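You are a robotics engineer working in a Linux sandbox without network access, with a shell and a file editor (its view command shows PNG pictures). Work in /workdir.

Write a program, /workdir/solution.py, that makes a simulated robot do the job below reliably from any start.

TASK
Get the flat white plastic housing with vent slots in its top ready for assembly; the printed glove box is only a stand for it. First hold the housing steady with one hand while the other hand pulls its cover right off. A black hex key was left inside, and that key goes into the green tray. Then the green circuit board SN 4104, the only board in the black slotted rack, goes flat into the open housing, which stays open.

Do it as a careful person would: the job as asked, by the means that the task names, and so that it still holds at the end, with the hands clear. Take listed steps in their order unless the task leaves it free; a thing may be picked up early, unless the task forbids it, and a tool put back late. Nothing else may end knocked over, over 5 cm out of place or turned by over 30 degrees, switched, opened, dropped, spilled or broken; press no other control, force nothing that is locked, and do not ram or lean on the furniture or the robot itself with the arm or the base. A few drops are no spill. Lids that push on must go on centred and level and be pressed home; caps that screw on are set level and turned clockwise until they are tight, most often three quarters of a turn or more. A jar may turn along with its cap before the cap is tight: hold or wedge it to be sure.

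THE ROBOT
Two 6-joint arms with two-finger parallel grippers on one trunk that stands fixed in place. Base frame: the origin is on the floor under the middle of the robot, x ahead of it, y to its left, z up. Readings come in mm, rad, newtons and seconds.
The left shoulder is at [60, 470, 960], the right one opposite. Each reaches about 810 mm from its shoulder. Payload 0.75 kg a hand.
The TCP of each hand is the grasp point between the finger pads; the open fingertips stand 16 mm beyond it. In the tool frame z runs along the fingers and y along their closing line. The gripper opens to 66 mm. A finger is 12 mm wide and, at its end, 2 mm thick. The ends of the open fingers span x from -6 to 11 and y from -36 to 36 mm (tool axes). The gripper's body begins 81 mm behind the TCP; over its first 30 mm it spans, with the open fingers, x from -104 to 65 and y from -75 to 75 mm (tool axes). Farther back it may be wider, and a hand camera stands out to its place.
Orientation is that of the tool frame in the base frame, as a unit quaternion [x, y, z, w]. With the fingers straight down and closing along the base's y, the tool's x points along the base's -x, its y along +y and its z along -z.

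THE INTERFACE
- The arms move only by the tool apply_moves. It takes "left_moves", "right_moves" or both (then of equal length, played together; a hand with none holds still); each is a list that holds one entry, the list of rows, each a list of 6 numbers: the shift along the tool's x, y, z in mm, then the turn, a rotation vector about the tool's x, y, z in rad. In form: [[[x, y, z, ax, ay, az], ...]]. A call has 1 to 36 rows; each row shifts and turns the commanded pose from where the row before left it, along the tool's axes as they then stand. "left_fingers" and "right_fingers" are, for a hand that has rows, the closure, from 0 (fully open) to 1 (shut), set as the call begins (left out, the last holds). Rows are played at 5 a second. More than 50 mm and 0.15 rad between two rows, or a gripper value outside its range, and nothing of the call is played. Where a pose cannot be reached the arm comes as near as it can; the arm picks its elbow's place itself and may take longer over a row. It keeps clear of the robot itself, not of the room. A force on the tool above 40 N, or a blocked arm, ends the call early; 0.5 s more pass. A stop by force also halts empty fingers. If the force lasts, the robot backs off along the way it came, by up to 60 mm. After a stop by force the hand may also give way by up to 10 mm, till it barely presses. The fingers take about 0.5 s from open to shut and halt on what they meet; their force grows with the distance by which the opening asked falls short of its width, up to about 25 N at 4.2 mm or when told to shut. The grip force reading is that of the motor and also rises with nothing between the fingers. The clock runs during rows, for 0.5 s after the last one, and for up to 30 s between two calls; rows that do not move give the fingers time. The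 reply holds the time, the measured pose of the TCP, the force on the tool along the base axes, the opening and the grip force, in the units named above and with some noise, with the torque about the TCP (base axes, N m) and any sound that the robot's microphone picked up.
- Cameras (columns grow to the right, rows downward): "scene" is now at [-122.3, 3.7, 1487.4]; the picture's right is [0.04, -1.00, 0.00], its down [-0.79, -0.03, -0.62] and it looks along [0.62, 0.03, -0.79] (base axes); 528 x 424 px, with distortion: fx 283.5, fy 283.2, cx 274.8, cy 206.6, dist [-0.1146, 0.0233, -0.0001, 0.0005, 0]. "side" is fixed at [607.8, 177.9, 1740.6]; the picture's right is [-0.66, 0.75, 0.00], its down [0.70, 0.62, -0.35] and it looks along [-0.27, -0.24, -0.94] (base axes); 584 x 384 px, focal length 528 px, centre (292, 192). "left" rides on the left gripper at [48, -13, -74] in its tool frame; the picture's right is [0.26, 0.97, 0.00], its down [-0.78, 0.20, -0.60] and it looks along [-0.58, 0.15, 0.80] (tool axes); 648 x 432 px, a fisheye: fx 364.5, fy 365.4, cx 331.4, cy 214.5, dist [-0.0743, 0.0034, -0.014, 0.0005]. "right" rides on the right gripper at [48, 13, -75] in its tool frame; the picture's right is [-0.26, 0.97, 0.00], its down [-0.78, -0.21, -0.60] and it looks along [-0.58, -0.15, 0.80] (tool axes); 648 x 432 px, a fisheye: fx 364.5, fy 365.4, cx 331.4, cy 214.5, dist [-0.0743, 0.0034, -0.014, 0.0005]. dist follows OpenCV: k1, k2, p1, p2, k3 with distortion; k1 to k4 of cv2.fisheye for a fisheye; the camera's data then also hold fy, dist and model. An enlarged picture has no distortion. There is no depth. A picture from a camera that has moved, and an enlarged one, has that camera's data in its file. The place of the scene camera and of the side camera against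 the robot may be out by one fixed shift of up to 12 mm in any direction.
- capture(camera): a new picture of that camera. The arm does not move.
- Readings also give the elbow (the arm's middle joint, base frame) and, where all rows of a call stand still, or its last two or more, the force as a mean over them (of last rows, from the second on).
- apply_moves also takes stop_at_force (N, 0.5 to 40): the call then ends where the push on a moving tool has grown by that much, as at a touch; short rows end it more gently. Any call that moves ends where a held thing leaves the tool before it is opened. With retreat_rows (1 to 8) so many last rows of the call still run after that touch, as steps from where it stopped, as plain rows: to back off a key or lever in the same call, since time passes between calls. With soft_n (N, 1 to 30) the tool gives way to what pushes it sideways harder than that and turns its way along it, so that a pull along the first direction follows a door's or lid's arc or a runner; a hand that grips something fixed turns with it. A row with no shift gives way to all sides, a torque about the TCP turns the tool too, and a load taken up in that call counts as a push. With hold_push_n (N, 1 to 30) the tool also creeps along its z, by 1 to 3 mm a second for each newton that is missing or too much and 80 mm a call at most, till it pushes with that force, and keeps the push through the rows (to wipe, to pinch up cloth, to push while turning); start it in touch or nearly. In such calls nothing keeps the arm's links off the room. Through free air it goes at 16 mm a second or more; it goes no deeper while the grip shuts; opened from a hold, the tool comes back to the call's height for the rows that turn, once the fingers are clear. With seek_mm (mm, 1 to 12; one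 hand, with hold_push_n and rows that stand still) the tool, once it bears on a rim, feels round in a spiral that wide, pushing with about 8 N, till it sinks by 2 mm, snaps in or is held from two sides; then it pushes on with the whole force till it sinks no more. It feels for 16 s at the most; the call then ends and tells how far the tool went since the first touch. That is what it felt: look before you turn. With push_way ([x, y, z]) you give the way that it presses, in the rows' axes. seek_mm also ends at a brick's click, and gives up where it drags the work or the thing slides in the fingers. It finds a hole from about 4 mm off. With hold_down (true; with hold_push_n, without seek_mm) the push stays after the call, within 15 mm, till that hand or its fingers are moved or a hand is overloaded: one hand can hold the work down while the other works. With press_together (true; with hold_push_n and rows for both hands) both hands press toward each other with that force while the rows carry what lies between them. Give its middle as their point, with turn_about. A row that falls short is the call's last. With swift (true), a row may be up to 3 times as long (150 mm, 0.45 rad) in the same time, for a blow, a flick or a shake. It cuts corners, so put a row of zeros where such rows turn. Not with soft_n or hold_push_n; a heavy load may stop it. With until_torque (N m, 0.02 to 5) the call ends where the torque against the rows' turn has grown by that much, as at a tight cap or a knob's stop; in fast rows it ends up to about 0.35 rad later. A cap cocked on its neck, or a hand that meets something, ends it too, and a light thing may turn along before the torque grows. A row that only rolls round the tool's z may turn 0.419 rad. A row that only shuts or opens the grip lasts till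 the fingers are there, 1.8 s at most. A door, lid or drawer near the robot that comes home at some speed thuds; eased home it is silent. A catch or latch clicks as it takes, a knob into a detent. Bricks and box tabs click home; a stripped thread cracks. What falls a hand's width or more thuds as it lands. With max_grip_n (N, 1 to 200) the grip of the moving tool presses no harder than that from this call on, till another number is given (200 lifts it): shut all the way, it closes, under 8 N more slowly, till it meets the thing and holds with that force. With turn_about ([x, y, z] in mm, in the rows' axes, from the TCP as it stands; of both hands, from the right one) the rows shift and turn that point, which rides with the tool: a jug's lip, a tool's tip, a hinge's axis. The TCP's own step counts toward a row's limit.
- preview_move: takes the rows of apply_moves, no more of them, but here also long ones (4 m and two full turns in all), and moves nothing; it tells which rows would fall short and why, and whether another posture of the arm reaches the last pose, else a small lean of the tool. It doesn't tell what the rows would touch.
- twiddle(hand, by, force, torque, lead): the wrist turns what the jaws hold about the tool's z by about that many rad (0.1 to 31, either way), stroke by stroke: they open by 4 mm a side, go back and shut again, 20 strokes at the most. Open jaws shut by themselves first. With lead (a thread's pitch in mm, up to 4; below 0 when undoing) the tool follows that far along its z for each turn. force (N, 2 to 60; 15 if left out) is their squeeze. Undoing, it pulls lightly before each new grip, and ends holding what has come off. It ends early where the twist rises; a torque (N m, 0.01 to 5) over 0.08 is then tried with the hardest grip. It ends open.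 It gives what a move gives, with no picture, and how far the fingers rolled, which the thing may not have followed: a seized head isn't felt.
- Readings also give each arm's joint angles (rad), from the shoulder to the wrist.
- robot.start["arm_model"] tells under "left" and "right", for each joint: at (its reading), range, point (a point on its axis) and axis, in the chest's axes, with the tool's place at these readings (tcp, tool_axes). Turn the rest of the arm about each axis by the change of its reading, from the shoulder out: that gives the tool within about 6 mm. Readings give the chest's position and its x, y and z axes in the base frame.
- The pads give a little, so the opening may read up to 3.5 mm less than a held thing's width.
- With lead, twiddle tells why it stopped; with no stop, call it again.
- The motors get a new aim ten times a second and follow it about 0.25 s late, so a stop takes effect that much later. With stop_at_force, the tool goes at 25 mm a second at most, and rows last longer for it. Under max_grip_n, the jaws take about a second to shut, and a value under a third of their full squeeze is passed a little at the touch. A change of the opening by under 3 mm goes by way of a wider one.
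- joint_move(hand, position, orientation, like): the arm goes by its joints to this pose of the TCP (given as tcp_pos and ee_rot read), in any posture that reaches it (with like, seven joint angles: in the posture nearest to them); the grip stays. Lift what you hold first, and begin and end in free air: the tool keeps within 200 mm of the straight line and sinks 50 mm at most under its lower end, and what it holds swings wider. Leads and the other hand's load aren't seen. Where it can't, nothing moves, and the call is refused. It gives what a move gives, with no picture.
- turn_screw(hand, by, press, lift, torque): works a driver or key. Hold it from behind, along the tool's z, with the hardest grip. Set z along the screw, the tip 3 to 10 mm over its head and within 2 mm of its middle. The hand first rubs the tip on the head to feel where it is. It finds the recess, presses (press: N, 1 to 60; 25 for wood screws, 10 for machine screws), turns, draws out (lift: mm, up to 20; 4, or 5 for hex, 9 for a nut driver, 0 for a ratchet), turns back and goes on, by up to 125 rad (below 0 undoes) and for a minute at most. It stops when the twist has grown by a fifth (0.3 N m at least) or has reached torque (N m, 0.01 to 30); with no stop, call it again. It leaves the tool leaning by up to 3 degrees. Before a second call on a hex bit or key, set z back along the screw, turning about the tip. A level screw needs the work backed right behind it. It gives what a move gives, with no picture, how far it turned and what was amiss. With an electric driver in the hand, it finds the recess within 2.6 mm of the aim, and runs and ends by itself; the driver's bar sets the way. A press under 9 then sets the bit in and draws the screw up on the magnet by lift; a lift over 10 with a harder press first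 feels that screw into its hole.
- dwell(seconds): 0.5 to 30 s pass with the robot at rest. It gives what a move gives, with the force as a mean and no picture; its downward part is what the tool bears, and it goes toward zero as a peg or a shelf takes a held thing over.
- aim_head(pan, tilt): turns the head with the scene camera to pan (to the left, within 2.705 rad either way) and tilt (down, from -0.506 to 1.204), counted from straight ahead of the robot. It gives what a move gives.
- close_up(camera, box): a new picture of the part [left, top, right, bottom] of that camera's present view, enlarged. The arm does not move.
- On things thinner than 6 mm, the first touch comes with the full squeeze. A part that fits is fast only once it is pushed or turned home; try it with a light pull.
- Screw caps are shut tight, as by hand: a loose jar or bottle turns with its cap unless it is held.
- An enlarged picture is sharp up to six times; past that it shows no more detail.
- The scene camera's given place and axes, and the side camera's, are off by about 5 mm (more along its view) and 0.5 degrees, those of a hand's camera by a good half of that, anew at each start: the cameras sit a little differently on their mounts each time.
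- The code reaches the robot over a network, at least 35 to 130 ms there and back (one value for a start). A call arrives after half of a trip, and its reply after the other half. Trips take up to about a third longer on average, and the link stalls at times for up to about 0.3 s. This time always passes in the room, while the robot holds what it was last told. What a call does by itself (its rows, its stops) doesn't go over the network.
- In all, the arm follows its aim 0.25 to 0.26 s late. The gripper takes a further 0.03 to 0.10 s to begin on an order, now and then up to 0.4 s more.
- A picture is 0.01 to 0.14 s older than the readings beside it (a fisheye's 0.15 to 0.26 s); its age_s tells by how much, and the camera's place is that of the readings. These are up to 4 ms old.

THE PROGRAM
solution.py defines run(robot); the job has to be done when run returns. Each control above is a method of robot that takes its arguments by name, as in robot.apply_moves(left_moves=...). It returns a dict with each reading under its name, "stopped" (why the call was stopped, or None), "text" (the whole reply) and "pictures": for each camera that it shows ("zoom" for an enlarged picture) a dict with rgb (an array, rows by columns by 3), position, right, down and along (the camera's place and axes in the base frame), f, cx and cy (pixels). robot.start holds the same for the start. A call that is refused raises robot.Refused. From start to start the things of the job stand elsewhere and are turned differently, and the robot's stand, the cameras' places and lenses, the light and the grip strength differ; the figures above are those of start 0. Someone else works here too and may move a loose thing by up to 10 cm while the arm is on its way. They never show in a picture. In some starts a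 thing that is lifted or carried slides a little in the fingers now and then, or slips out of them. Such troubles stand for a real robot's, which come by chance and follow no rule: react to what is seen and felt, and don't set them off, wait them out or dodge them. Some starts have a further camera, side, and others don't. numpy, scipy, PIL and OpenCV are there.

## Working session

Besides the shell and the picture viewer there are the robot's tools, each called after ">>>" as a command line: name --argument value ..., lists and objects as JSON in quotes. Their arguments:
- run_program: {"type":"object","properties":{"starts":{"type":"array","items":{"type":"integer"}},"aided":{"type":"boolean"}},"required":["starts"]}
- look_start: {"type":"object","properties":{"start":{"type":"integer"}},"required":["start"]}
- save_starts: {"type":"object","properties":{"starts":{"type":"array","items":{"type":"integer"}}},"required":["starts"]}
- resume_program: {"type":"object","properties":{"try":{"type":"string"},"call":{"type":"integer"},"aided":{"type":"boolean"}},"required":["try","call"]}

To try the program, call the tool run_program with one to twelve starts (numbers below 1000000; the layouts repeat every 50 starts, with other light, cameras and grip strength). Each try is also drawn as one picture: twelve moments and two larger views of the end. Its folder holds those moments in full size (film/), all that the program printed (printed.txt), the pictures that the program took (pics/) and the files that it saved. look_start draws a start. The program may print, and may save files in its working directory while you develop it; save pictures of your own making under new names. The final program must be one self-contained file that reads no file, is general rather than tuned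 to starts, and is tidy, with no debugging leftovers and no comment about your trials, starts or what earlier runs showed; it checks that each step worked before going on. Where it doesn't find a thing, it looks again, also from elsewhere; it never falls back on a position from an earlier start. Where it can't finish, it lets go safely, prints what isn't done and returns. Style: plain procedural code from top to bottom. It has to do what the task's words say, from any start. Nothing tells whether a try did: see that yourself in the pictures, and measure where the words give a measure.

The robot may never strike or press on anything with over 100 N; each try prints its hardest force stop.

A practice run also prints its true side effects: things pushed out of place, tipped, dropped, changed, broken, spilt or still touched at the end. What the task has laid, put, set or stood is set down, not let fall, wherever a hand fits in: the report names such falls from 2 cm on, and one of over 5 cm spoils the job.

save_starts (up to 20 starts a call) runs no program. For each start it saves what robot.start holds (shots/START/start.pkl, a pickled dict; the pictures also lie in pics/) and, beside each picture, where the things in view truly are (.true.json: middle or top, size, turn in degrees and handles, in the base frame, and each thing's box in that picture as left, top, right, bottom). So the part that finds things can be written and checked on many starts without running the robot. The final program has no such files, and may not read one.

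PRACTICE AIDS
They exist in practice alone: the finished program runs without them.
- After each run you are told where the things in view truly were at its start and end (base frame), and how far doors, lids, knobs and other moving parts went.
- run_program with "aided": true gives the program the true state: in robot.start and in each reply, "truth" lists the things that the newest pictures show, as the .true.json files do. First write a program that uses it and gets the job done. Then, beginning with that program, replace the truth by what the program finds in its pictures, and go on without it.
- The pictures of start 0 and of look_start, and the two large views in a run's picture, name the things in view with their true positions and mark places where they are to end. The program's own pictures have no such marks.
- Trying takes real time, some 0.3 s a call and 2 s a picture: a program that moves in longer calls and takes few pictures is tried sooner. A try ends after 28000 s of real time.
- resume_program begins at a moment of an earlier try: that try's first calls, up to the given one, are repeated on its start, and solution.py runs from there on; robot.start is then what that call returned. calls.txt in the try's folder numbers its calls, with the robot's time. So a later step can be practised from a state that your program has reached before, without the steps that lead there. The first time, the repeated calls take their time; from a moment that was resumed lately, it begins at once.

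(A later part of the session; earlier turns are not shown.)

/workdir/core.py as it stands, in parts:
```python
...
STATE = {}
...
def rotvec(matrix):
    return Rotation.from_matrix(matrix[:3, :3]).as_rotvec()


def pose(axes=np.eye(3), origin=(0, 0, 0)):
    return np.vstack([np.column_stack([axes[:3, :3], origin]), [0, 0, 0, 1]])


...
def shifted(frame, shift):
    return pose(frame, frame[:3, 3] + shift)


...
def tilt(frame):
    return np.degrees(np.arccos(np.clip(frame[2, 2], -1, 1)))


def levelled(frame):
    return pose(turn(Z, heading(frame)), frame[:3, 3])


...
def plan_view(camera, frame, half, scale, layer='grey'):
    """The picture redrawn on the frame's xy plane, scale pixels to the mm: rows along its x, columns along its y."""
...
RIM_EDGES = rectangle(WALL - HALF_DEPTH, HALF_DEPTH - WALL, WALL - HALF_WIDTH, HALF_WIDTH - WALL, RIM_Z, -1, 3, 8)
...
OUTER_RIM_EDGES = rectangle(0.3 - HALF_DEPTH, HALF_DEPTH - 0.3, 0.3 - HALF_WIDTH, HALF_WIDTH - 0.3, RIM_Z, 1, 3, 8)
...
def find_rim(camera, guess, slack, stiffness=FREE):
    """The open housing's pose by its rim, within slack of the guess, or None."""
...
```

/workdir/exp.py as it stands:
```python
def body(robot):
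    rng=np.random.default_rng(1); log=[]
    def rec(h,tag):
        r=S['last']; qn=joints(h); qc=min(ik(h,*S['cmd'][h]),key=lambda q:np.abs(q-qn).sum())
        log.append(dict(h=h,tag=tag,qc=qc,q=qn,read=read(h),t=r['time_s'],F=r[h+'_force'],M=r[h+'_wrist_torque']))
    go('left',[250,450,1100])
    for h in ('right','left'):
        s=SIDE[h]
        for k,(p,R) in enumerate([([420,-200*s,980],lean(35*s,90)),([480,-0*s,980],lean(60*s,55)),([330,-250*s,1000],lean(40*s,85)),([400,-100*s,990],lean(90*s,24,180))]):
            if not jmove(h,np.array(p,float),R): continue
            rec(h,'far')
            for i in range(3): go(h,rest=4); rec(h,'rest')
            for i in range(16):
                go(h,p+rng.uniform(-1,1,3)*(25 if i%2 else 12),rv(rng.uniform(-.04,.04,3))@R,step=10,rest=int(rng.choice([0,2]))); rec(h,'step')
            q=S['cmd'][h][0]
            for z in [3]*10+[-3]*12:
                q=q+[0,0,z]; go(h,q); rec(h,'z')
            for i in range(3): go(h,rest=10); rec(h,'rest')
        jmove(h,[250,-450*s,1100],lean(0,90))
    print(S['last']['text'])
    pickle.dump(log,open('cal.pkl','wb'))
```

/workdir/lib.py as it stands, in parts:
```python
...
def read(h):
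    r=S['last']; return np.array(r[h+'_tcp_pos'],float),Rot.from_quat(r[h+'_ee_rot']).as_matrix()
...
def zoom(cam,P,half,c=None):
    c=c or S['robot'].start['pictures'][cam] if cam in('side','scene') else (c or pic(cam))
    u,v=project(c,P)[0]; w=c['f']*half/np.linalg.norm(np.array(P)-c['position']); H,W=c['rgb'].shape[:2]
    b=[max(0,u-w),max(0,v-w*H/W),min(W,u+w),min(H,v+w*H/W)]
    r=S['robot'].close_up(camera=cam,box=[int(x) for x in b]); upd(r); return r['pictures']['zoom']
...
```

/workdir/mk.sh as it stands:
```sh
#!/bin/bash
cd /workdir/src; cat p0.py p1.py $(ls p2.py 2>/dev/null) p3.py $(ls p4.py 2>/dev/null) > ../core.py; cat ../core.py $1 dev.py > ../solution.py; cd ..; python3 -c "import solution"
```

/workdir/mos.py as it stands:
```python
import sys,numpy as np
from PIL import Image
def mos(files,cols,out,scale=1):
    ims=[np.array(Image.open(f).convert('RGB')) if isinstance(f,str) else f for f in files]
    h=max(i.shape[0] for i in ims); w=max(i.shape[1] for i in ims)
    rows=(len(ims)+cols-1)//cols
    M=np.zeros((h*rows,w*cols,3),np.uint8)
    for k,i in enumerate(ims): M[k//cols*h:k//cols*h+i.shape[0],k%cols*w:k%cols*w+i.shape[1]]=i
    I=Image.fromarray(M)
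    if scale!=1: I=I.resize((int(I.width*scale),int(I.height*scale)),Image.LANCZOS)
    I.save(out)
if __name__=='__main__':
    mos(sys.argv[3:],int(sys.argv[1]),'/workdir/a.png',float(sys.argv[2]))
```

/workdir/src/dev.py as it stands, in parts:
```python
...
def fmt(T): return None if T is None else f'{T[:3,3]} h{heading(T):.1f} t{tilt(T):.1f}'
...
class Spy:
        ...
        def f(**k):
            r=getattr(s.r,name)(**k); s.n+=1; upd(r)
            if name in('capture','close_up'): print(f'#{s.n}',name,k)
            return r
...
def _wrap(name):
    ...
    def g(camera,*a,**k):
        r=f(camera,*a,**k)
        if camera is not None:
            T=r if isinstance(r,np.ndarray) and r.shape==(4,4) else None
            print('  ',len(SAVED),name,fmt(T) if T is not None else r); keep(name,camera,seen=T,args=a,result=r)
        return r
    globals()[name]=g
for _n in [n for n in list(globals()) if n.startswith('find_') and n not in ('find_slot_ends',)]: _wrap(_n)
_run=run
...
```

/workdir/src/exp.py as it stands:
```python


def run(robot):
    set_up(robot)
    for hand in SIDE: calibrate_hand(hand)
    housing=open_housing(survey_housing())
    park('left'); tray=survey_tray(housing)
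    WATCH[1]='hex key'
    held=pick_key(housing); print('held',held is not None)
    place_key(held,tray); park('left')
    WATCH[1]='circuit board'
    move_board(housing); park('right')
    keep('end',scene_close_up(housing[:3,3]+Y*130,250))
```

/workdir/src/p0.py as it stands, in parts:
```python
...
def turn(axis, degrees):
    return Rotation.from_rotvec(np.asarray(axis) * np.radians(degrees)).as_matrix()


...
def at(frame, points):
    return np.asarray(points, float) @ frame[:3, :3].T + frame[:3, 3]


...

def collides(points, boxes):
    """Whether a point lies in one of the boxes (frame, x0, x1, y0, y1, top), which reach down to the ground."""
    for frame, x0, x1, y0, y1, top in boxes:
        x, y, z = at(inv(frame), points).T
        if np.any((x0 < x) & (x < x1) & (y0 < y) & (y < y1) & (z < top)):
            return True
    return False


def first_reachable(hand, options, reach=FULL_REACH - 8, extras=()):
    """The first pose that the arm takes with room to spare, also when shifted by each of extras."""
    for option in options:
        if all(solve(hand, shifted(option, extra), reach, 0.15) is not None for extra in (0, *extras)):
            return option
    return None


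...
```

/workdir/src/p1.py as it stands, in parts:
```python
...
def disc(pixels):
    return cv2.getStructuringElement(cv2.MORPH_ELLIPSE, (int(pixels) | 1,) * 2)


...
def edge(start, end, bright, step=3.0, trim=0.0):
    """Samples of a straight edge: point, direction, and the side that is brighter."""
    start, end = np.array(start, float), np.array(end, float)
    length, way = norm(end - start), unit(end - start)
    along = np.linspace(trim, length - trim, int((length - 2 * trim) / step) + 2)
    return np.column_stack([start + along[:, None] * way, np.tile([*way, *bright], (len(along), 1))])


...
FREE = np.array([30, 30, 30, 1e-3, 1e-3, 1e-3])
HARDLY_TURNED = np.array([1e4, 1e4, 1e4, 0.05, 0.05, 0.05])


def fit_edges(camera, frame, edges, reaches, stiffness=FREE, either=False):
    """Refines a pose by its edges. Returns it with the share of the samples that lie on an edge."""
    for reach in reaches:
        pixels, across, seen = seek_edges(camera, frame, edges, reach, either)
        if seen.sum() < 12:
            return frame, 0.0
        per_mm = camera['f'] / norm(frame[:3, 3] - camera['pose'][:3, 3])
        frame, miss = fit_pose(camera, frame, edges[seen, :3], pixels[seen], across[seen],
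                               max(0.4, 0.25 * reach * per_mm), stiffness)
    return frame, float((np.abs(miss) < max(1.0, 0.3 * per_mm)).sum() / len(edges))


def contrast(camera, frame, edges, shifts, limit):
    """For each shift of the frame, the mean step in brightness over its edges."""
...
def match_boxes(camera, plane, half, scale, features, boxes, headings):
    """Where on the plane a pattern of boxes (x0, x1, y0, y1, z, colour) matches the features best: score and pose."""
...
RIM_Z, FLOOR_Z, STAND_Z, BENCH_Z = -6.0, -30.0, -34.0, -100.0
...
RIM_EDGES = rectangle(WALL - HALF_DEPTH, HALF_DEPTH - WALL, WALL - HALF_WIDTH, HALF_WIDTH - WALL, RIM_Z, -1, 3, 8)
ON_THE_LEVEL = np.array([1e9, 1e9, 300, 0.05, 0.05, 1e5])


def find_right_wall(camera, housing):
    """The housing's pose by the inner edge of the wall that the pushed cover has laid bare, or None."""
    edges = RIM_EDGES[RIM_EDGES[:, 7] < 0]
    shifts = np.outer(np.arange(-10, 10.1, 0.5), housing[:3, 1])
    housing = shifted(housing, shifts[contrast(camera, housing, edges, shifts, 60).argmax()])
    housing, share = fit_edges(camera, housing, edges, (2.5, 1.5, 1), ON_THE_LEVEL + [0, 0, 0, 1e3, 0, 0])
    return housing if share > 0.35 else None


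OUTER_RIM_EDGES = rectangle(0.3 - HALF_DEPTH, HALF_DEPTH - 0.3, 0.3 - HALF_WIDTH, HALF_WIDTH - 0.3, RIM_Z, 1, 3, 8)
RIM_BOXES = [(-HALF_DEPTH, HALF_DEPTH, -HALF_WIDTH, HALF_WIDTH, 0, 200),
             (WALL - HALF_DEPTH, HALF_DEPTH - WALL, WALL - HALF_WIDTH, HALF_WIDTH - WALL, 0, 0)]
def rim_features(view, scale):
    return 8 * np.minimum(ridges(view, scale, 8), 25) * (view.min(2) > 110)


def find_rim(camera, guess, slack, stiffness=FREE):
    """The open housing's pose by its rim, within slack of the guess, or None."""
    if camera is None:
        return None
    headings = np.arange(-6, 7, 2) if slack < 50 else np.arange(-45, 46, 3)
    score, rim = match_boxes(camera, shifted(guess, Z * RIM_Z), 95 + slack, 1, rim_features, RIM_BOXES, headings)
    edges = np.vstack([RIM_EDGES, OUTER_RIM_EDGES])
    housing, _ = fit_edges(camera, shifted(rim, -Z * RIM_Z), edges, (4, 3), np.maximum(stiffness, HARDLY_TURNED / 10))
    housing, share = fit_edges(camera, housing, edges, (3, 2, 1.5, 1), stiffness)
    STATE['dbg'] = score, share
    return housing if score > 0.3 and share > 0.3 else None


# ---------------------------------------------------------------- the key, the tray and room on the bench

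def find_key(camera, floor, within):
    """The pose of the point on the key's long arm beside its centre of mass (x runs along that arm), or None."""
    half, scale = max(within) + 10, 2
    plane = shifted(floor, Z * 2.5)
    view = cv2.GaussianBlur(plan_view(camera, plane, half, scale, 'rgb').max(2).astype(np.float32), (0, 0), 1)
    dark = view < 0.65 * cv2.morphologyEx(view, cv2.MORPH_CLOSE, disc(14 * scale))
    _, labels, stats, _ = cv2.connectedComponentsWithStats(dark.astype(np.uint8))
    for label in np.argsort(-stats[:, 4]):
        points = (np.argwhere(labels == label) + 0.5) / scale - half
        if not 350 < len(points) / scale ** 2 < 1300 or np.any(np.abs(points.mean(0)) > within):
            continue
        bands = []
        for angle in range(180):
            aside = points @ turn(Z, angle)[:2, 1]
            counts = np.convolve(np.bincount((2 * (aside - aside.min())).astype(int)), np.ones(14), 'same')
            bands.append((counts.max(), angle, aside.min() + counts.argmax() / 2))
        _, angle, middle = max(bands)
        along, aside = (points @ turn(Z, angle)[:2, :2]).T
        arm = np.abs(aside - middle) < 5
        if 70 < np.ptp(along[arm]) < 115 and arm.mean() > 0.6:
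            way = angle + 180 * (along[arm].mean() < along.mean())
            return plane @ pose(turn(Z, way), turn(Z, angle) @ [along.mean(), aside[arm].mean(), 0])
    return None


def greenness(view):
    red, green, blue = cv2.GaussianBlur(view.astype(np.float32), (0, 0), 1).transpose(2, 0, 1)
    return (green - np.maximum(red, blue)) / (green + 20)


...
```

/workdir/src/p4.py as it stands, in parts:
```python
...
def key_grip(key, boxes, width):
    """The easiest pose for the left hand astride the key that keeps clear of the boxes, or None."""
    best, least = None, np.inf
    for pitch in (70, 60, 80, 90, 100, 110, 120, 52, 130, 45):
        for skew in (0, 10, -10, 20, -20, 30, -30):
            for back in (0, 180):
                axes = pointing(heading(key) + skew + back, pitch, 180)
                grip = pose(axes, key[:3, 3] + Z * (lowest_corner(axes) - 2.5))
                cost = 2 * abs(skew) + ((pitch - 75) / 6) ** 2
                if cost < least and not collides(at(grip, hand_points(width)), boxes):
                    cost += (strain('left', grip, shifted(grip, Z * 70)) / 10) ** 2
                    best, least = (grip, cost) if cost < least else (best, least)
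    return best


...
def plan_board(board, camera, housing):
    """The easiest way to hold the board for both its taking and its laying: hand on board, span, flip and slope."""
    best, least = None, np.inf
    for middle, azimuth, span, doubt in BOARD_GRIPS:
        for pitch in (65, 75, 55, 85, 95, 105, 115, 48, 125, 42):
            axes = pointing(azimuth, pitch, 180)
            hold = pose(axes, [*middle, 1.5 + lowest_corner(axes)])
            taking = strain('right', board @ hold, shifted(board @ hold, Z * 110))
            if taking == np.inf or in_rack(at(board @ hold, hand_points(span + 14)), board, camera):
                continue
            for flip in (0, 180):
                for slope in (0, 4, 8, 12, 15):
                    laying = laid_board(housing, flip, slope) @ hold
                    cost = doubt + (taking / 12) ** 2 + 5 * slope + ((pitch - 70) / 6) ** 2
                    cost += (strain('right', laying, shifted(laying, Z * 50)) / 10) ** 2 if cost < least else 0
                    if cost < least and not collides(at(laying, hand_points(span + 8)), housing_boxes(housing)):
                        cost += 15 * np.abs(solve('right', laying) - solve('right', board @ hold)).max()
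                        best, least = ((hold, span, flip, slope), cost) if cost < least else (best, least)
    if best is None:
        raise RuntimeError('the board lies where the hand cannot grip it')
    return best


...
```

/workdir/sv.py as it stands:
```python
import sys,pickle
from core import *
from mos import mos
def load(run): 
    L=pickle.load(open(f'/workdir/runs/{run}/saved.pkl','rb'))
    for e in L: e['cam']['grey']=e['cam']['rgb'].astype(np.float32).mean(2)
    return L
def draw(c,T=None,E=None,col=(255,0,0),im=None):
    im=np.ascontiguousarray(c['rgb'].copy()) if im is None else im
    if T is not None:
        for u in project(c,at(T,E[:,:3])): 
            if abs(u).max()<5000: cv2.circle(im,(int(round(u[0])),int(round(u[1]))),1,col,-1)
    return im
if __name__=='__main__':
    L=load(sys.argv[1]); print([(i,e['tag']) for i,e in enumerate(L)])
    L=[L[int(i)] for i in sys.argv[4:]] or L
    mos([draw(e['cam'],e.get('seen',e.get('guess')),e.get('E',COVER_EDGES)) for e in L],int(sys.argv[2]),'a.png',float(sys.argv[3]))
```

View /workdir/a.png

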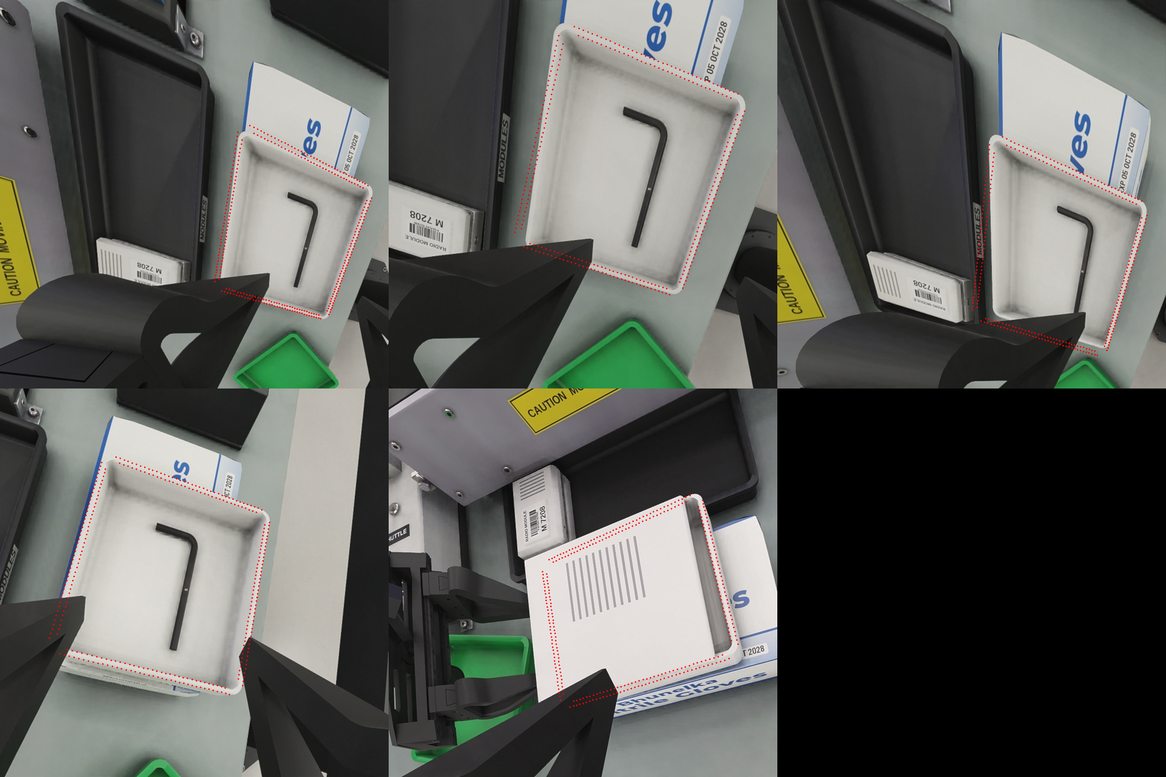

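```bash
cd /workdir; cat > an19.py <<'E'
import glob,sys,time,pickle
from sv import *
import core
S=[]
for r in sorted(glob.glob('runs/0*/saved.pkl')):
    n=r.split('/')[1]
    if int(n[:3])<24: continue
    for i,e in enumerate(load(n)):
        if e['tag']=='find_rim': S.append((n,i,e))
rng=np.random.default_rng(0); E=np.vstack([RIM_EDGES,OUTER_RIM_EDGES]); ims=[]
for n,i,e in S[int(sys.argv[2]) if len(sys.argv)>2 else 0:]:
    g=e['args'][0]; res=[]; t=time.time()
    ref=find_rim(e['cam'],g,*e['args'][1:]); d0=STATE['dbg']
    if ref is None: print(n,i,'NONE',d0); ims.append(draw(e['cam'])); continue
    for k in range(int(sys.argv[1])):
        c=dict(e['cam']); P=pose(Rotation.from_rotvec(np.radians(rng.uniform(-3,3,3))).as_matrix())
        o=c['pose'][:3,3]; D=pose(origin=o+rng.uniform(-10,10,3))@P@pose(origin=-o); c['pose']=D@c['pose']
        r=find_rim(c,levelled(ref),*e['args'][1:])
        res.append('None' if r is None else f"{norm((inv(D)@r-ref)[:3,3]):.1f}/{np.degrees(norm(rotvec(inv(ref)@inv(D)@r))):.1f}/{STATE['dbg'][1]:.2f}")
    print(n,i,ref[:3,3].round(1),f't{tilt(ref):.1f}',np.round(d0,2),*res,f'{(time.time()-t)/(1+int(sys.argv[1])):.1f}s')
    ims.append(draw(e['cam'],ref,E))
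mos(ims[-12:],4,'a.png',0.5)
E
python3 an19.py 5
```

```text
024_start3 10 [444.5   4.8 900.7] t0.2 [0.62 0.82] 6.7/0.2/0.56 14.7/2.5/0.42 0.0/0.0/0.82 0.0/0.0/0.82 0.0/0.0/0.82 0.2s
024_start3 12 [443.6   4.5 902. ] t0.2 [0.75 0.88] 10.3/0.6/0.46 0.0/0.0/0.88 0.0/0.0/0.88 0.0/0.0/0.88 10.3/2.9/0.33 0.2s
025_start3 9 [442.9   6.9 901.2] t0.1 [0.62 0.83] 0.0/0.0/0.83 7.5/1.3/0.60 11.4/1.9/0.47 0.0/0.0/0.83 0.0/0.0/0.83 0.2s
025_start42 11 [417.9 -75.  910.4] t2.4 [0.49 0.49] 3.6/4.1/0.88 7.5/0.7/0.35 6.5/2.5/0.63 10.0/3.4/0.38 11.3/2.8/0.31 0.2s
025_start42 12 [414.5 -79.2 912.4] t7.3 [0.55 0.57] 5.6/6.7/0.33 3.8/9.9/0.35 4.5/12.1/0.41 10.8/9.4/0.34 6.1/8.1/0.87 0.2s
025_start42 13 [417.3 -96.5 909. ] t2.4 [0.48 0.43] 9.1/0.8/0.59 6.0/7.4/0.47 8.3/4.0/0.69 8.9/6.4/0.50 11.2/9.3/0.86 0.2s
025_start42 14 [415.  -89.8 915.2] t2.6 [0.43 0.49] 5.6/3.1/0.50 5.4/1.3/0.50 12.6/4.8/0.49 7.9/2.6/0.50 0.0/0.0/0.50 0.2s
025_start42 16 [423.6 -91.1 906.7] t6.0 [0.54 0.57] 8.2/5.4/0.45 10.3/1.1/0.58 5.6/6.0/0.40 None None 0.2s
025_start42 17 [428.1 -73.7 909.5] t7.2 [0.58 0.55] 5.2/12.4/0.38 3.0/5.2/0.49 11.5/4.9/0.52 5.2/0.4/0.81 5.2/0.4/0.81 0.2s
025_start42 18 [430.4 -64.  915.2] t0.7 [0.75 0.85] 6.2/3.6/0.57 0.0/0.0/0.85 0.0/0.0/0.85 0.0/0.0/0.85 6.7/0.1/0.62 0.2s
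```

```bash
cd /workdir; python3 - <<'E'
p=open('src/p1.py').read()
a=p.index("def find_rim"); b=p.index("# ---------------------------------------------------------------- the key")
p=p[:a]+'''def find_rim(camera, guess, slack, stiffness=FREE):
    """The open housing's pose by its rim, within slack of the guess, or None."""
    if camera is None:
        return None
    headings = np.arange(-9, 10, 3) if slack < 50 else np.arange(-45, 46, 3)
    edges = np.vstack([RIM_EDGES, OUTER_RIM_EDGES])
    per_mm = camera['f'] / norm(guess[:3, 3] - camera['pose'][:3, 3])
    ridged = dict(camera, grey=rim_features(camera['rgb'], 1.2 * per_mm))
    fits = []
    for rise in (0, -15, 15):
        _, rim = match_boxes(camera, shifted(guess, Z * (RIM_Z + rise)), 105 + slack, 1, rim_features, RIM_BOXES, headings)
        for source, reaches in ((ridged, (10, 7, 5, 3)), (camera, (4, 3))):
            housing, _ = fit_edges(source, shifted(rim, -Z * RIM_Z), edges, reaches, np.maximum(stiffness, HARDLY_TURNED / 30))
            fits.append(fit_edges(camera, housing, edges, (3, 2, 1.5, 1), stiffness))
    housing, share = max(fits, key=lambda fit: fit[1])
    STATE['dbg'] = _, share, *[f[1] for f in fits]
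    return housing if share > 0.6 else None


'''+p[b:]
open('src/p1.py','w').write(p)
E
./mk.sh exp.py; python3 an19.py 6
```

```text
024_start3 10 [444.5   4.8 900.7] t0.2 [0.38 0.82 0.82 0.82 0.54 0.61 0.42 0.42] 0.0/0.0/0.82 0.0/0.0/0.82 0.0/0.0/0.82 0.0/0.0/0.82 0.0/0.0/0.82 0.0/0.0/0.82 1.2s
024_start3 12 [443.6   4.5 902. ] t0.2 [0.41 0.88 0.88 0.88 0.56 0.53 0.55 0.42] 0.0/0.0/0.88 0.0/0.0/0.88 0.0/0.0/0.88 5.8/8.2/0.65 0.0/0.0/0.88 0.0/0.0/0.88 1.1s
025_start3 9 [442.9   6.9 901.2] t0.1 [0.35 0.83 0.83 0.83 0.53 0.61 0.37 0.37] 0.0/0.0/0.83 0.0/0.0/0.83 0.0/0.0/0.83 0.0/0.0/0.83 0.0/0.0/0.83 0.0/0.0/0.83 1.2s
025_start42 11 [418.5 -73.  907.4] t1.7 [0.19 0.88 0.88 0.49 0.68 0.47 0.24 0.32] 0.0/0.0/0.88 6.4/0.2/0.68 0.0/0.0/0.88 0.0/0.0/0.88 0.0/0.0/0.88 6.4/0.2/0.68 1.1s
025_start42 12 [413.5 -75.5 907.7] t4.1 [0.23 0.87 0.87 0.54 0.65 0.39 0.23 0.26] 0.0/0.0/0.87 0.0/0.0/0.87 0.0/0.0/0.87 0.0/0.0/0.87 0.0/0.0/0.87 0.0/0.0/0.87 1.1s
025_start42 13 [418.3 -86.9 903.2] t7.9 [0.35 0.86 0.61 0.43 0.86 0.61 0.33 0.38] 0.0/0.0/0.86 0.0/0.0/0.86 0.0/0.0/0.86 0.0/0.0/0.86 0.0/0.0/0.86 0.0/0.0/0.86 1.1s
025_start42 14 [416.2 -89.1 901.8] t9.3 [0.49 0.7  0.7  0.49 0.66 0.47 0.49 0.48] 0.0/0.0/0.70 0.0/0.0/0.70 0.0/0.0/0.70 0.0/0.0/0.70 0.0/0.0/0.70 0.0/0.0/0.70 1.0s
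025_start42 16 [423.6 -82.  908.2] t12.1 [0.31 0.85 0.85 0.57 0.22 0.32 0.33 0.32] 1.8/2.4/0.65 0.0/0.0/0.85 0.0/0.0/0.85 0.0/0.0/0.85 0.0/0.0/0.85 0.0/0.0/0.85 1.1s
025_start42 17 [431.  -73.4 913.6] t6.9 [0.29 0.64 0.64 0.38 0.38 0.35 0.54 0.5 ] 1.1/1.7/0.81 1.1/1.7/0.81 1.1/1.7/0.81 1.1/1.7/0.81 1.1/1.7/0.81 1.1/1.7/0.81 1.1s
025_start42 18 [430.4 -64.  915.2] t0.7 [0.32 0.85 0.85 0.85 0.56 0.6  0.36 0.36] None 0.0/0.0/0.85 0.0/0.0/0.85 0.0/0.0/0.85 6.7/0.1/0.62 0.0/0.0/0.85 1.2s
```

```bash
cd /workdir; python3 - <<'E'
p=open('src/p1.py').read()
a=p.index("    fits = []\n    for rise in (0, -15, 15):"); b=p.index("# ---------------------------------------------------------------- the key")
p=p[:a]+'''    _, rim = max((match_boxes(camera, shifted(guess, Z * (RIM_Z + rise)), 105 + slack, 1, rim_features, RIM_BOXES, headings)
                  for rise in (0, -12, 12)), key=lambda result: result[0])
    housing, share = shifted(rim, -Z * RIM_Z), 0
    for shift in 5 * np.array([0 * X, 2 * Z, -2 * Z, X, -X, Y, -Y, Z, -Z]):
        fit, _ = fit_edges(ridged, shifted(housing, shift), edges, (16, 14, 9, 5), np.maximum(stiffness, HARDLY_TURNED / 30))
        housing, share = max((housing, share), fit_edges(camera, fit, edges, (3, 2, 1.5, 1), stiffness),
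                             fit_edges(camera, shifted(housing, shift), edges, (4, 3, 2, 1.5, 1), stiffness), key=lambda fit: fit[1])
        if share > 0.8:
            break
    STATE['dbg'] = _, share, *shift
    return housing if share > 0.6 else None


'''+p[b:]
open('src/p1.py','w').write(p)
E
./mk.sh exp.py; python3 an19.py 9
```

```text
024_start3 10 [444.5   4.8 900.7] t0.2 [0.63 0.82 0.   0.   0.  ] 0.0/0.0/0.82 0.0/0.0/0.82 0.0/0.0/0.82 0.0/0.0/0.82 0.0/0.0/0.82 0.0/0.0/0.82 0.0/0.0/0.82 0.0/0.0/0.82 0.0/0.0/0.82 0.6s
024_start3 12 [443.6   4.5 902. ] t0.2 [0.5  0.88 0.   0.   0.  ] 0.0/0.0/0.88 0.0/0.0/0.88 0.0/0.0/0.88 0.0/0.0/0.88 0.0/0.0/0.88 0.0/0.0/0.88 0.0/0.0/0.88 0.0/0.0/0.88 0.0/0.0/0.89 1.0s
025_start3 9 [442.9   6.9 901.2] t0.1 [0.56 0.83 0.   0.   0.  ] 0.0/0.0/0.83 0.0/0.0/0.83 0.0/0.0/0.83 0.0/0.0/0.83 0.0/0.0/0.83 0.0/0.0/0.83 0.0/0.0/0.83 0.0/0.0/0.83 0.0/0.0/0.83 0.6s
025_start42 11 [418.5 -73.  907.4] t1.7 [0.61 0.88 0.   0.   0.  ] 0.0/0.0/0.88 0.0/0.0/0.88 0.0/0.0/0.88 0.0/0.0/0.88 0.0/0.0/0.88 0.0/0.0/0.88 0.0/0.0/0.88 0.0/0.0/0.88 0.0/0.0/0.88 0.6s
025_start42 12 [413.5 -75.5 907.7] t4.1 [0.56 0.87 0.   0.   0.  ] 0.0/0.0/0.87 0.0/0.0/0.87 0.0/0.0/0.87 0.0/0.0/0.87 0.0/0.0/0.87 0.0/0.0/0.87 0.0/0.0/0.87 0.0/0.0/0.87 0.0/0.0/0.87 0.6s
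025_start42 13 [418.3 -86.9 903.2] t7.9 [0.68 0.86 0.   0.   0.  ] 0.0/0.0/0.86 0.0/0.0/0.86 0.0/0.0/0.86 0.0/0.0/0.86 0.0/0.0/0.86 0.0/0.0/0.86 0.0/0.0/0.86 0.0/0.0/0.86 0.0/0.0/0.86 0.6s
025_start42 14 [416.2 -89.1 901.8] t9.3 [ 0.52  0.7  -0.   -0.   -5.  ] 0.0/0.0/0.70 0.0/0.0/0.70 0.0/0.0/0.70 0.0/0.0/0.70 0.0/0.0/0.70 0.0/0.0/0.70 0.0/0.0/0.70 0.0/0.0/0.70 0.0/0.0/0.70 2.6s
025_start42 16 [423.6 -82.  908.2] t12.1 [0.4  0.85 0.   0.   0.  ] 0.0/0.0/0.85 0.0/0.0/0.85 0.0/0.0/0.85 0.0/0.0/0.85 0.0/0.0/0.85 0.0/0.0/0.85 0.0/0.0/0.85 0.0/0.0/0.85 0.0/0.0/0.85 0.7s
025_start42 17 [430.2 -73.3 914.3] t7.5 [0.58 0.81 0.   0.   0.  ] 0.0/0.0/0.81 0.0/0.0/0.81 0.0/0.0/0.81 0.0/0.0/0.81 0.0/0.0/0.81 0.0/0.0/0.81 0.0/0.0/0.81 0.0/0.0/0.81 0.0/0.0/0.81 0.7s
025_start42 18 [430.4 -64.  915.2] t0.7 [0.52 0.85 0.   0.   0.  ] 0.0/0.0/0.85 0.0/0.0/0.85 0.0/0.0/0.85 0.0/0.0/0.85 0.0/0.0/0.85 0.0/0.0/0.85 0.0/0.0/0.85 0.0/0.0/0.85 0.0/0.0/0.85 0.7s
```

```bash
cd /workdir; ls runs/025_start3/film runs/025_start3/pics | head -60 | tr '\n' ' '; grep -n "key:" runs/025_start3/log.txt | head -3 | cut -c1-200
```

```text
runs/025_start3/film: 00_0s.png 01_13s.png 02_30s.png 03_42s.png 04_60s.png 05_75s.png 06_85s.png 07_98s.png 08_118s.png 09_133s.png 10_155s.png 11_165s.png  runs/025_start3/pics: 000_left.json 000_left.png 000_right.json 000_right.png 000_scene.json 000_scene.png 000_side.json 000_side.png 004_left.json 004_left.png 009_right.json 009_right.png 012_scene.json 012_scene.png 013_zoom.json 013_zoom.png 017_zoom.json 017_zoom.png 024_zoom.json 024_zoom.png 026_zoom.json 026_zoom.png 046_zoom.json 046_zoom.png 047_zoom.json 047_zoom.png 060_scene.json 060_scene.png 061_zoom.json 061_zoom.png 063_scene.json 063_scene.png 064_zoom.json 064_zoom.png 068_zoom.json 068_zoom.png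 108_scene.json 108_scene.png 109_zoom.json 109_zoom.png 113_zoom.json 113_zoom.png 93:#90 165s l n41 [445.2  29.8 958.6] lag[ 0.3  0.8 -5.1] d565 F23 op66.0/0 housing:[443, 6, 880]/-91/0 key:[411, 4, 872]/-85/0  
```

View /workdir/runs/025_start3/film.png

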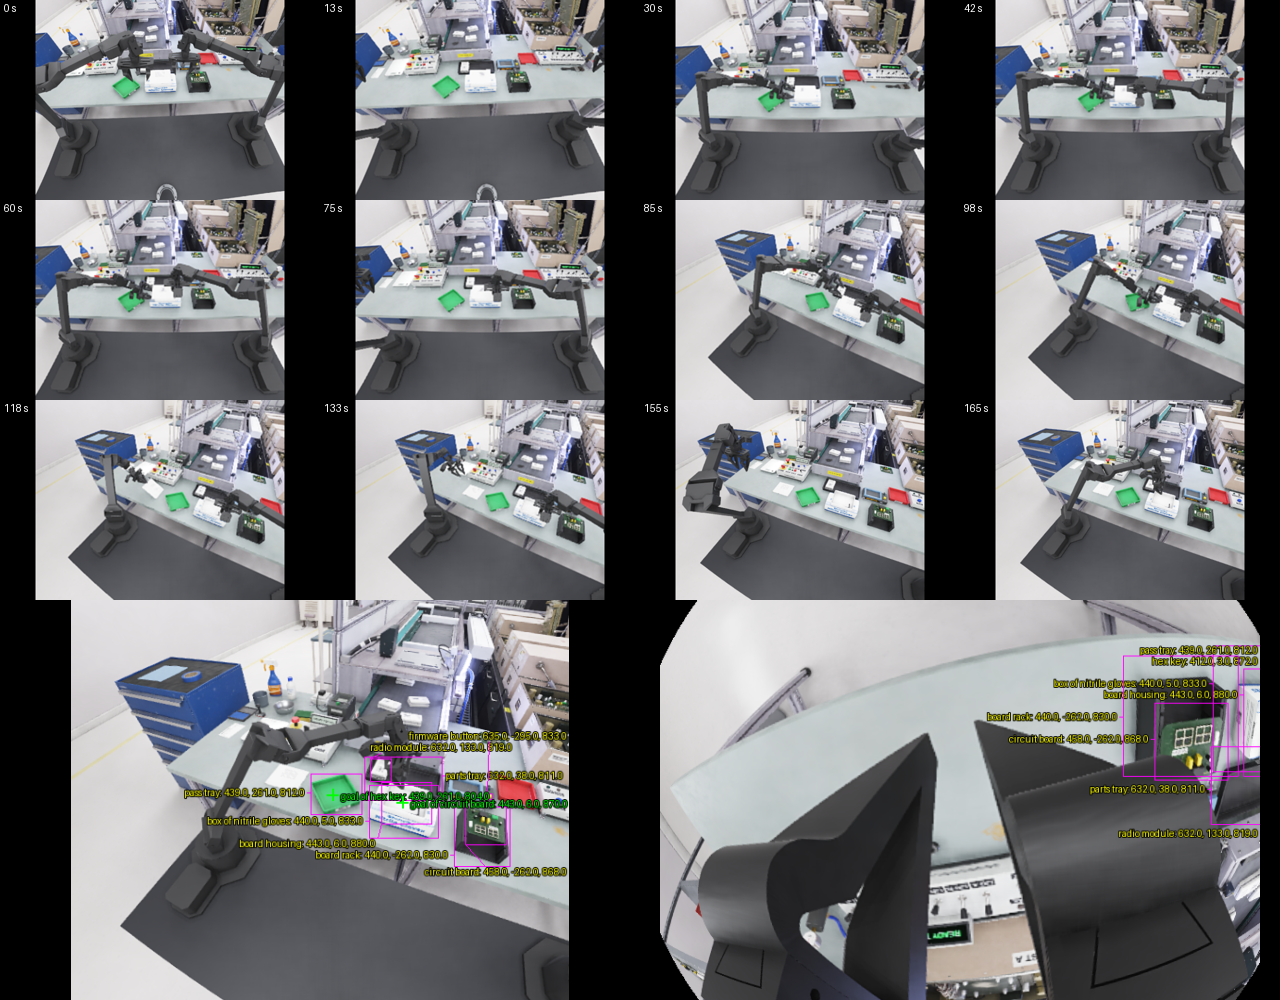

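```bash
cd /workdir; python3 - <<'E'
import cv2,numpy as np,glob
a=[cv2.imread(f) for f in ('runs/025_start3/pics/109_zoom.png','runs/025_start3/pics/113_zoom.png')]
f=sorted(glob.glob('runs/024_start3/pics/*zoom.png'))[-3:-1]; a+=[cv2.imread(x) for x in f]
cv2.imwrite('a.png',np.hstack([cv2.resize(x,(330,330)) for x in a]))
E
```

```text
(no output)
```

View /workdir/a.png

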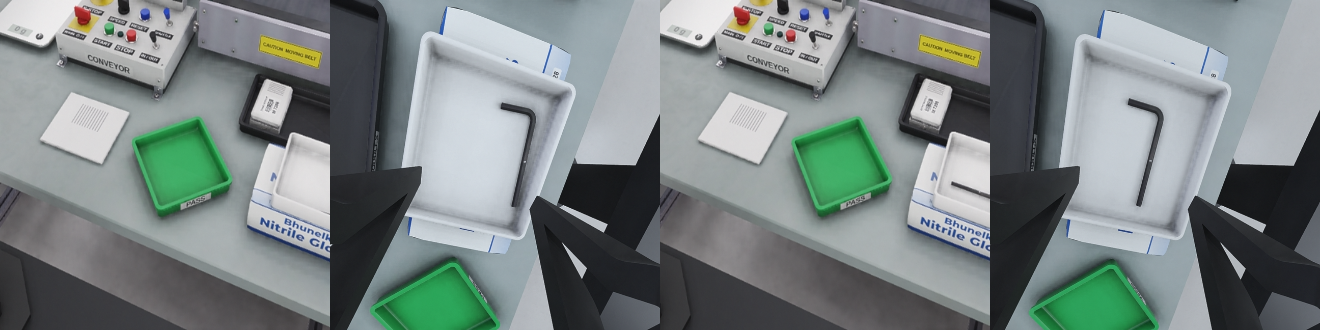

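```bash
cd /workdir; python3 - <<'E'
from sv import *
for run,i in (('024_start3',13),('024_start3',11),('025_start42',19),('025_start3',10)):
    e=load(run)[i]; v=plan_view(e['cam'],e['seen'],70,4)
    d=v<(np.median(v)+40)/2; P=(np.argwhere(d)+0.5)/4-70
    s=np.sign(P[(P[:,0]<-25)&(P[:,0]>-42)&(abs(P[:,1])>8)&(abs(P[:,1])<30),1].mean()); P[:,1]*=s
    L=P[(abs(P[:,1])<5)&(P[:,0]>-45)&(P[:,0]<62)]; A=P[(P[:,1]>14)&(P[:,1]<38)&(P[:,0]<-20)&(P[:,0]>-45)]
    M=L[(L[:,0]>-15)&(L[:,0]<45)]
    print(run,s,'long x',L[:,0].min(),L[:,0].max(),'y',np.percentile(M[:,1],[1,99]),'short x',np.percentile(A[:,0],[1,99]),'ymax',A[:,1].max())
E
```

```text
024_start3 -1.0 long x -36.375 58.875 y [-3.375  2.625] short x [-36.875 -29.945] ymax 31.875
024_start3 -1.0 long x -37.375 57.625 y [-3.125  2.375] short x [-37.625 -32.375] ymax 32.625
025_start42 -1.0 long x -35.125 60.625 y [-3.375  2.625] short x [-35.625 -27.875] ymax 32.125
025_start3 -1.0 long x -39.375 60.625 y [-4.875  3.375] short x [-40.125 -34.375] ymax 32.375
```

```bash
cd /workdir; cp -r src src_v2; python3 - <<'E'
p=open('src/p0.py').read()
a=p.index("def collides"); b=p.index("def first_reachable")
p=p[:a]+'''def intrusion(points, boxes):
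    """How deep the points reach into the boxes (frame, x0, x1, y0, y1, top), which stand on the ground."""
    deepest = 0
    for frame, x0, x1, y0, y1, top in boxes:
        x, y, z = at(inv(frame), points).T
        deepest = max(deepest, np.min([x - x0, x1 - x, y - y0, y1 - y, top - z], 0).max())
    return deepest


'''+p[b:]
open('src/p0.py','w').write(p)

p=open('src/p1.py').read()
p=p.replace('''    """Refines a pose by its edges. Returns it with the share of the samples that lie on an edge."""
''','''    """Refines a pose by its edges. Returns it with the share of the samples in view that lie on an edge."""
''')
p=p.replace('''    return frame, float((np.abs(miss) < max(1.0, 0.3 * per_mm)).sum() / len(edges))
''','''    in_view = np.all((pixels > 0) & (pixels < camera['grey'].shape[::-1]), axis=1)
    return frame, float((np.abs(miss) < max(1.0, 0.3 * per_mm)).sum() / max(in_view.sum(), 0.4 * len(edges)))
''')
a=p.index("def find_right_wall"); b=p.index("OUTER_RIM_EDGES =")
p=p[:a]+'''def find_right_wall(camera, housing, stiffness=ON_THE_LEVEL):
    """The housing's pose by the inner edge of the wall that the pushed cover has laid bare, or None."""
    if camera is None:
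        return None
    edges = RIM_EDGES[RIM_EDGES[:, 7] < 0]
    shifts = np.outer(np.arange(-10, 10.1, 0.5), housing[:3, 1])
    housing = shifted(housing, shifts[contrast(camera, housing, edges, shifts, 60).argmax()])
    housing, share = fit_edges(camera, housing, edges, (2.5, 1.5, 1), stiffness + [0, 0, 0, 1e3, 0, 0])
    STATE['dbg'] = share
    return housing if share > 0.35 else None


'''+p[b:]
p=p.replace("ON_THE_LEVEL = np.array([1e9, 1e9, 300, 0.05, 0.05, 1e5])\n","")
p=p.replace("HARDLY_TURNED = np.array([1e4, 1e4, 1e4, 0.05, 0.05, 0.05])\n","""HARDLY_TURNED = np.array([1e4, 1e4, 1e4, 0.05, 0.05, 0.05])
LEVEL = np.array([1e9, 1e9, 300, 0.05, 0.05, 0.05])
ON_THE_LEVEL = np.array([1e9, 1e9, 300, 0.05, 0.05, 1e5])
SHIFTED_ONLY = np.array([1e9, 1e9, 1e9, 0.05, 0.05, 1e5])
""")
p=p.replace("return housing if share > 0.6 else None","return housing if share > 0.5 else None")
a=p.index("def find_key"); b=p.index("def greenness")
p=p[:a]+'''KEY_EDGES = np.vstack([line for side in (-1, 1) for line in (
    edge([-22, 2.7 * side, 0], [55, 2.7 * side, 0], side * Y), edge([2.7 * side - 34, 12, 0], [2.7 * side - 34, 30, 0], side * X, 2))]
    + [edge([58, -1, 0], [58, 1, 0], X, 0.7), edge([-35, 32.5, 0], [-33, 32.5, 0], Y, 0.7)])
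KEY_MIDDLE = np.array([10.5, 15, 0])


def fit_key(camera, guess, stiffness=ON_THE_LEVEL):
    """The key's pose within some mm of the guess, or None."""
    if camera is None:
        return None
    steps = np.arange(-8, 8.1, 1.0)
    shifts = np.array([[x, y, 0] for x in steps for y in steps])
    key = shifted(guess, shifts[contrast(camera, guess, KEY_EDGES, shifts, 40).argmax()])
    key, share = fit_edges(dict(camera, grey=camera['rgb'].max(2).astype(np.float32)), key, KEY_EDGES, (4, 3, 2, 1.5), stiffness)
    STATE['dbg'] = share
    return key if share > 0.4 else None


def find_key(camera, floor, within, stiffness=ON_THE_LEVEL):
    """The key's pose, or None. Its origin is on the long arm beside the centre of mass, its x runs to that arm's end."""
    if camera is None:
        return None
    half, scale = within + 60, 2
    plane = shifted(floor, Z * 2.5)
    view = cv2.GaussianBlur(plan_view(camera, plane, half, scale, 'rgb').max(2).astype(np.float32), (0, 0), 1)
    ground = cv2.morphologyEx(view, cv2.MORPH_CLOSE, disc(14 * scale))
    _, labels, stats, _ = cv2.connectedComponentsWithStats((view < 0.65 * ground).astype(np.uint8))
    for label in np.flatnonzero((stats[:, 4] > 300 * scale ** 2) & (stats[:, 4] < 1500 * scale ** 2)):
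        points = (np.argwhere(labels == label) + 0.5) / scale - half
        bands = []
        for angle in range(180):
            aside = points @ turn(Z, angle)[:2, 1]
            counts = np.convolve(np.bincount((2 * (aside - aside.min())).astype(int)), np.ones(14), 'same')
            bands.append((counts.max(), angle, aside.min() + counts.argmax() / 2))
        _, angle, middle = max(bands)
        along, aside = (points @ turn(Z, angle)[:2, :2]).T
        arm = np.abs(aside - middle) < 5
        if np.abs(points.mean(0)).max() < within and 60 < np.ptp(along[arm]) < 125 and 0.5 < arm.mean() < 0.97:
            ahead, left = np.sign(along[arm].mean() - along.mean()), np.sign(aside.mean() - aside[arm].mean())
            origin = [np.median(along[~arm]) + 34 * ahead, aside[arm].mean(), 0]
            key = fit_key(camera, plane @ pose(turn(Z, angle)) @ pose(np.diag([ahead, left, ahead * left]), origin), stiffness)
            if key is not None:
                return key
    return None


'''+p[b:]
open('src/p1.py','w').write(p)
p=open('src/dev.py').read()
p=p.replace("print('  ',len(SAVED),name,fmt(T) if T is not None else r)","print('  ',len(SAVED),name,fmt(T) if T is not None else r,str(STATE.pop('dbg',''))[:60].replace('np.float32','').replace('np.float64',''))")
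p=p.replace("n.startswith('find_') and","(n.startswith('find_') or n=='fit_key') and")
open('src/dev.py','w').write(p)
E
sed -i 's/collides(at(grip, hand_points(width)), boxes)/intrusion(at(grip, hand_points(width)), boxes)/; s/not collides(at(laying/not intrusion(at(laying/' src/p4.py
./mk.sh exp.py; python3 - <<'E'
from sv import *
ims=[]
for run,i in (('024_start3',13),('024_start3',11),('025_start42',19),('025_start3',10)):
    e=load(run)[i]
    for st in (ON_THE_LEVEL,LEVEL):
        k=find_key(e['cam'],e['args'][0],55,st); print(None if k is None else k[:3,3].round(1),e['seen'][:3,3].round(1),STATE.get('dbg'))
E
```

```text
[428.7  -4.9 874.2] [429.3  -5.6 874.2] 0.9523809523809523
[429.   -4.5 875.5] [429.3  -5.6 874.2] 0.9761904761904762
[429.3  -4.3 874.2] [429.7  -3.3 874.2] 0.9166666666666666
[429.6  -3.9 875.7] [429.7  -3.3 874.2] 1.0
[414.  -76.4 883.5] [414.6 -77.8 883.5] 0.7738095238095238
[414.6 -74.4 886.2] [414.6 -77.8 883.5] 0.8690476190476191
[397.8  -8.3 874.3] [397.7  -5.6 874.3] 0.9166666666666666
[398.2  -7.9 875.7] [397.7  -5.6 874.3] 0.9523809523809523
```

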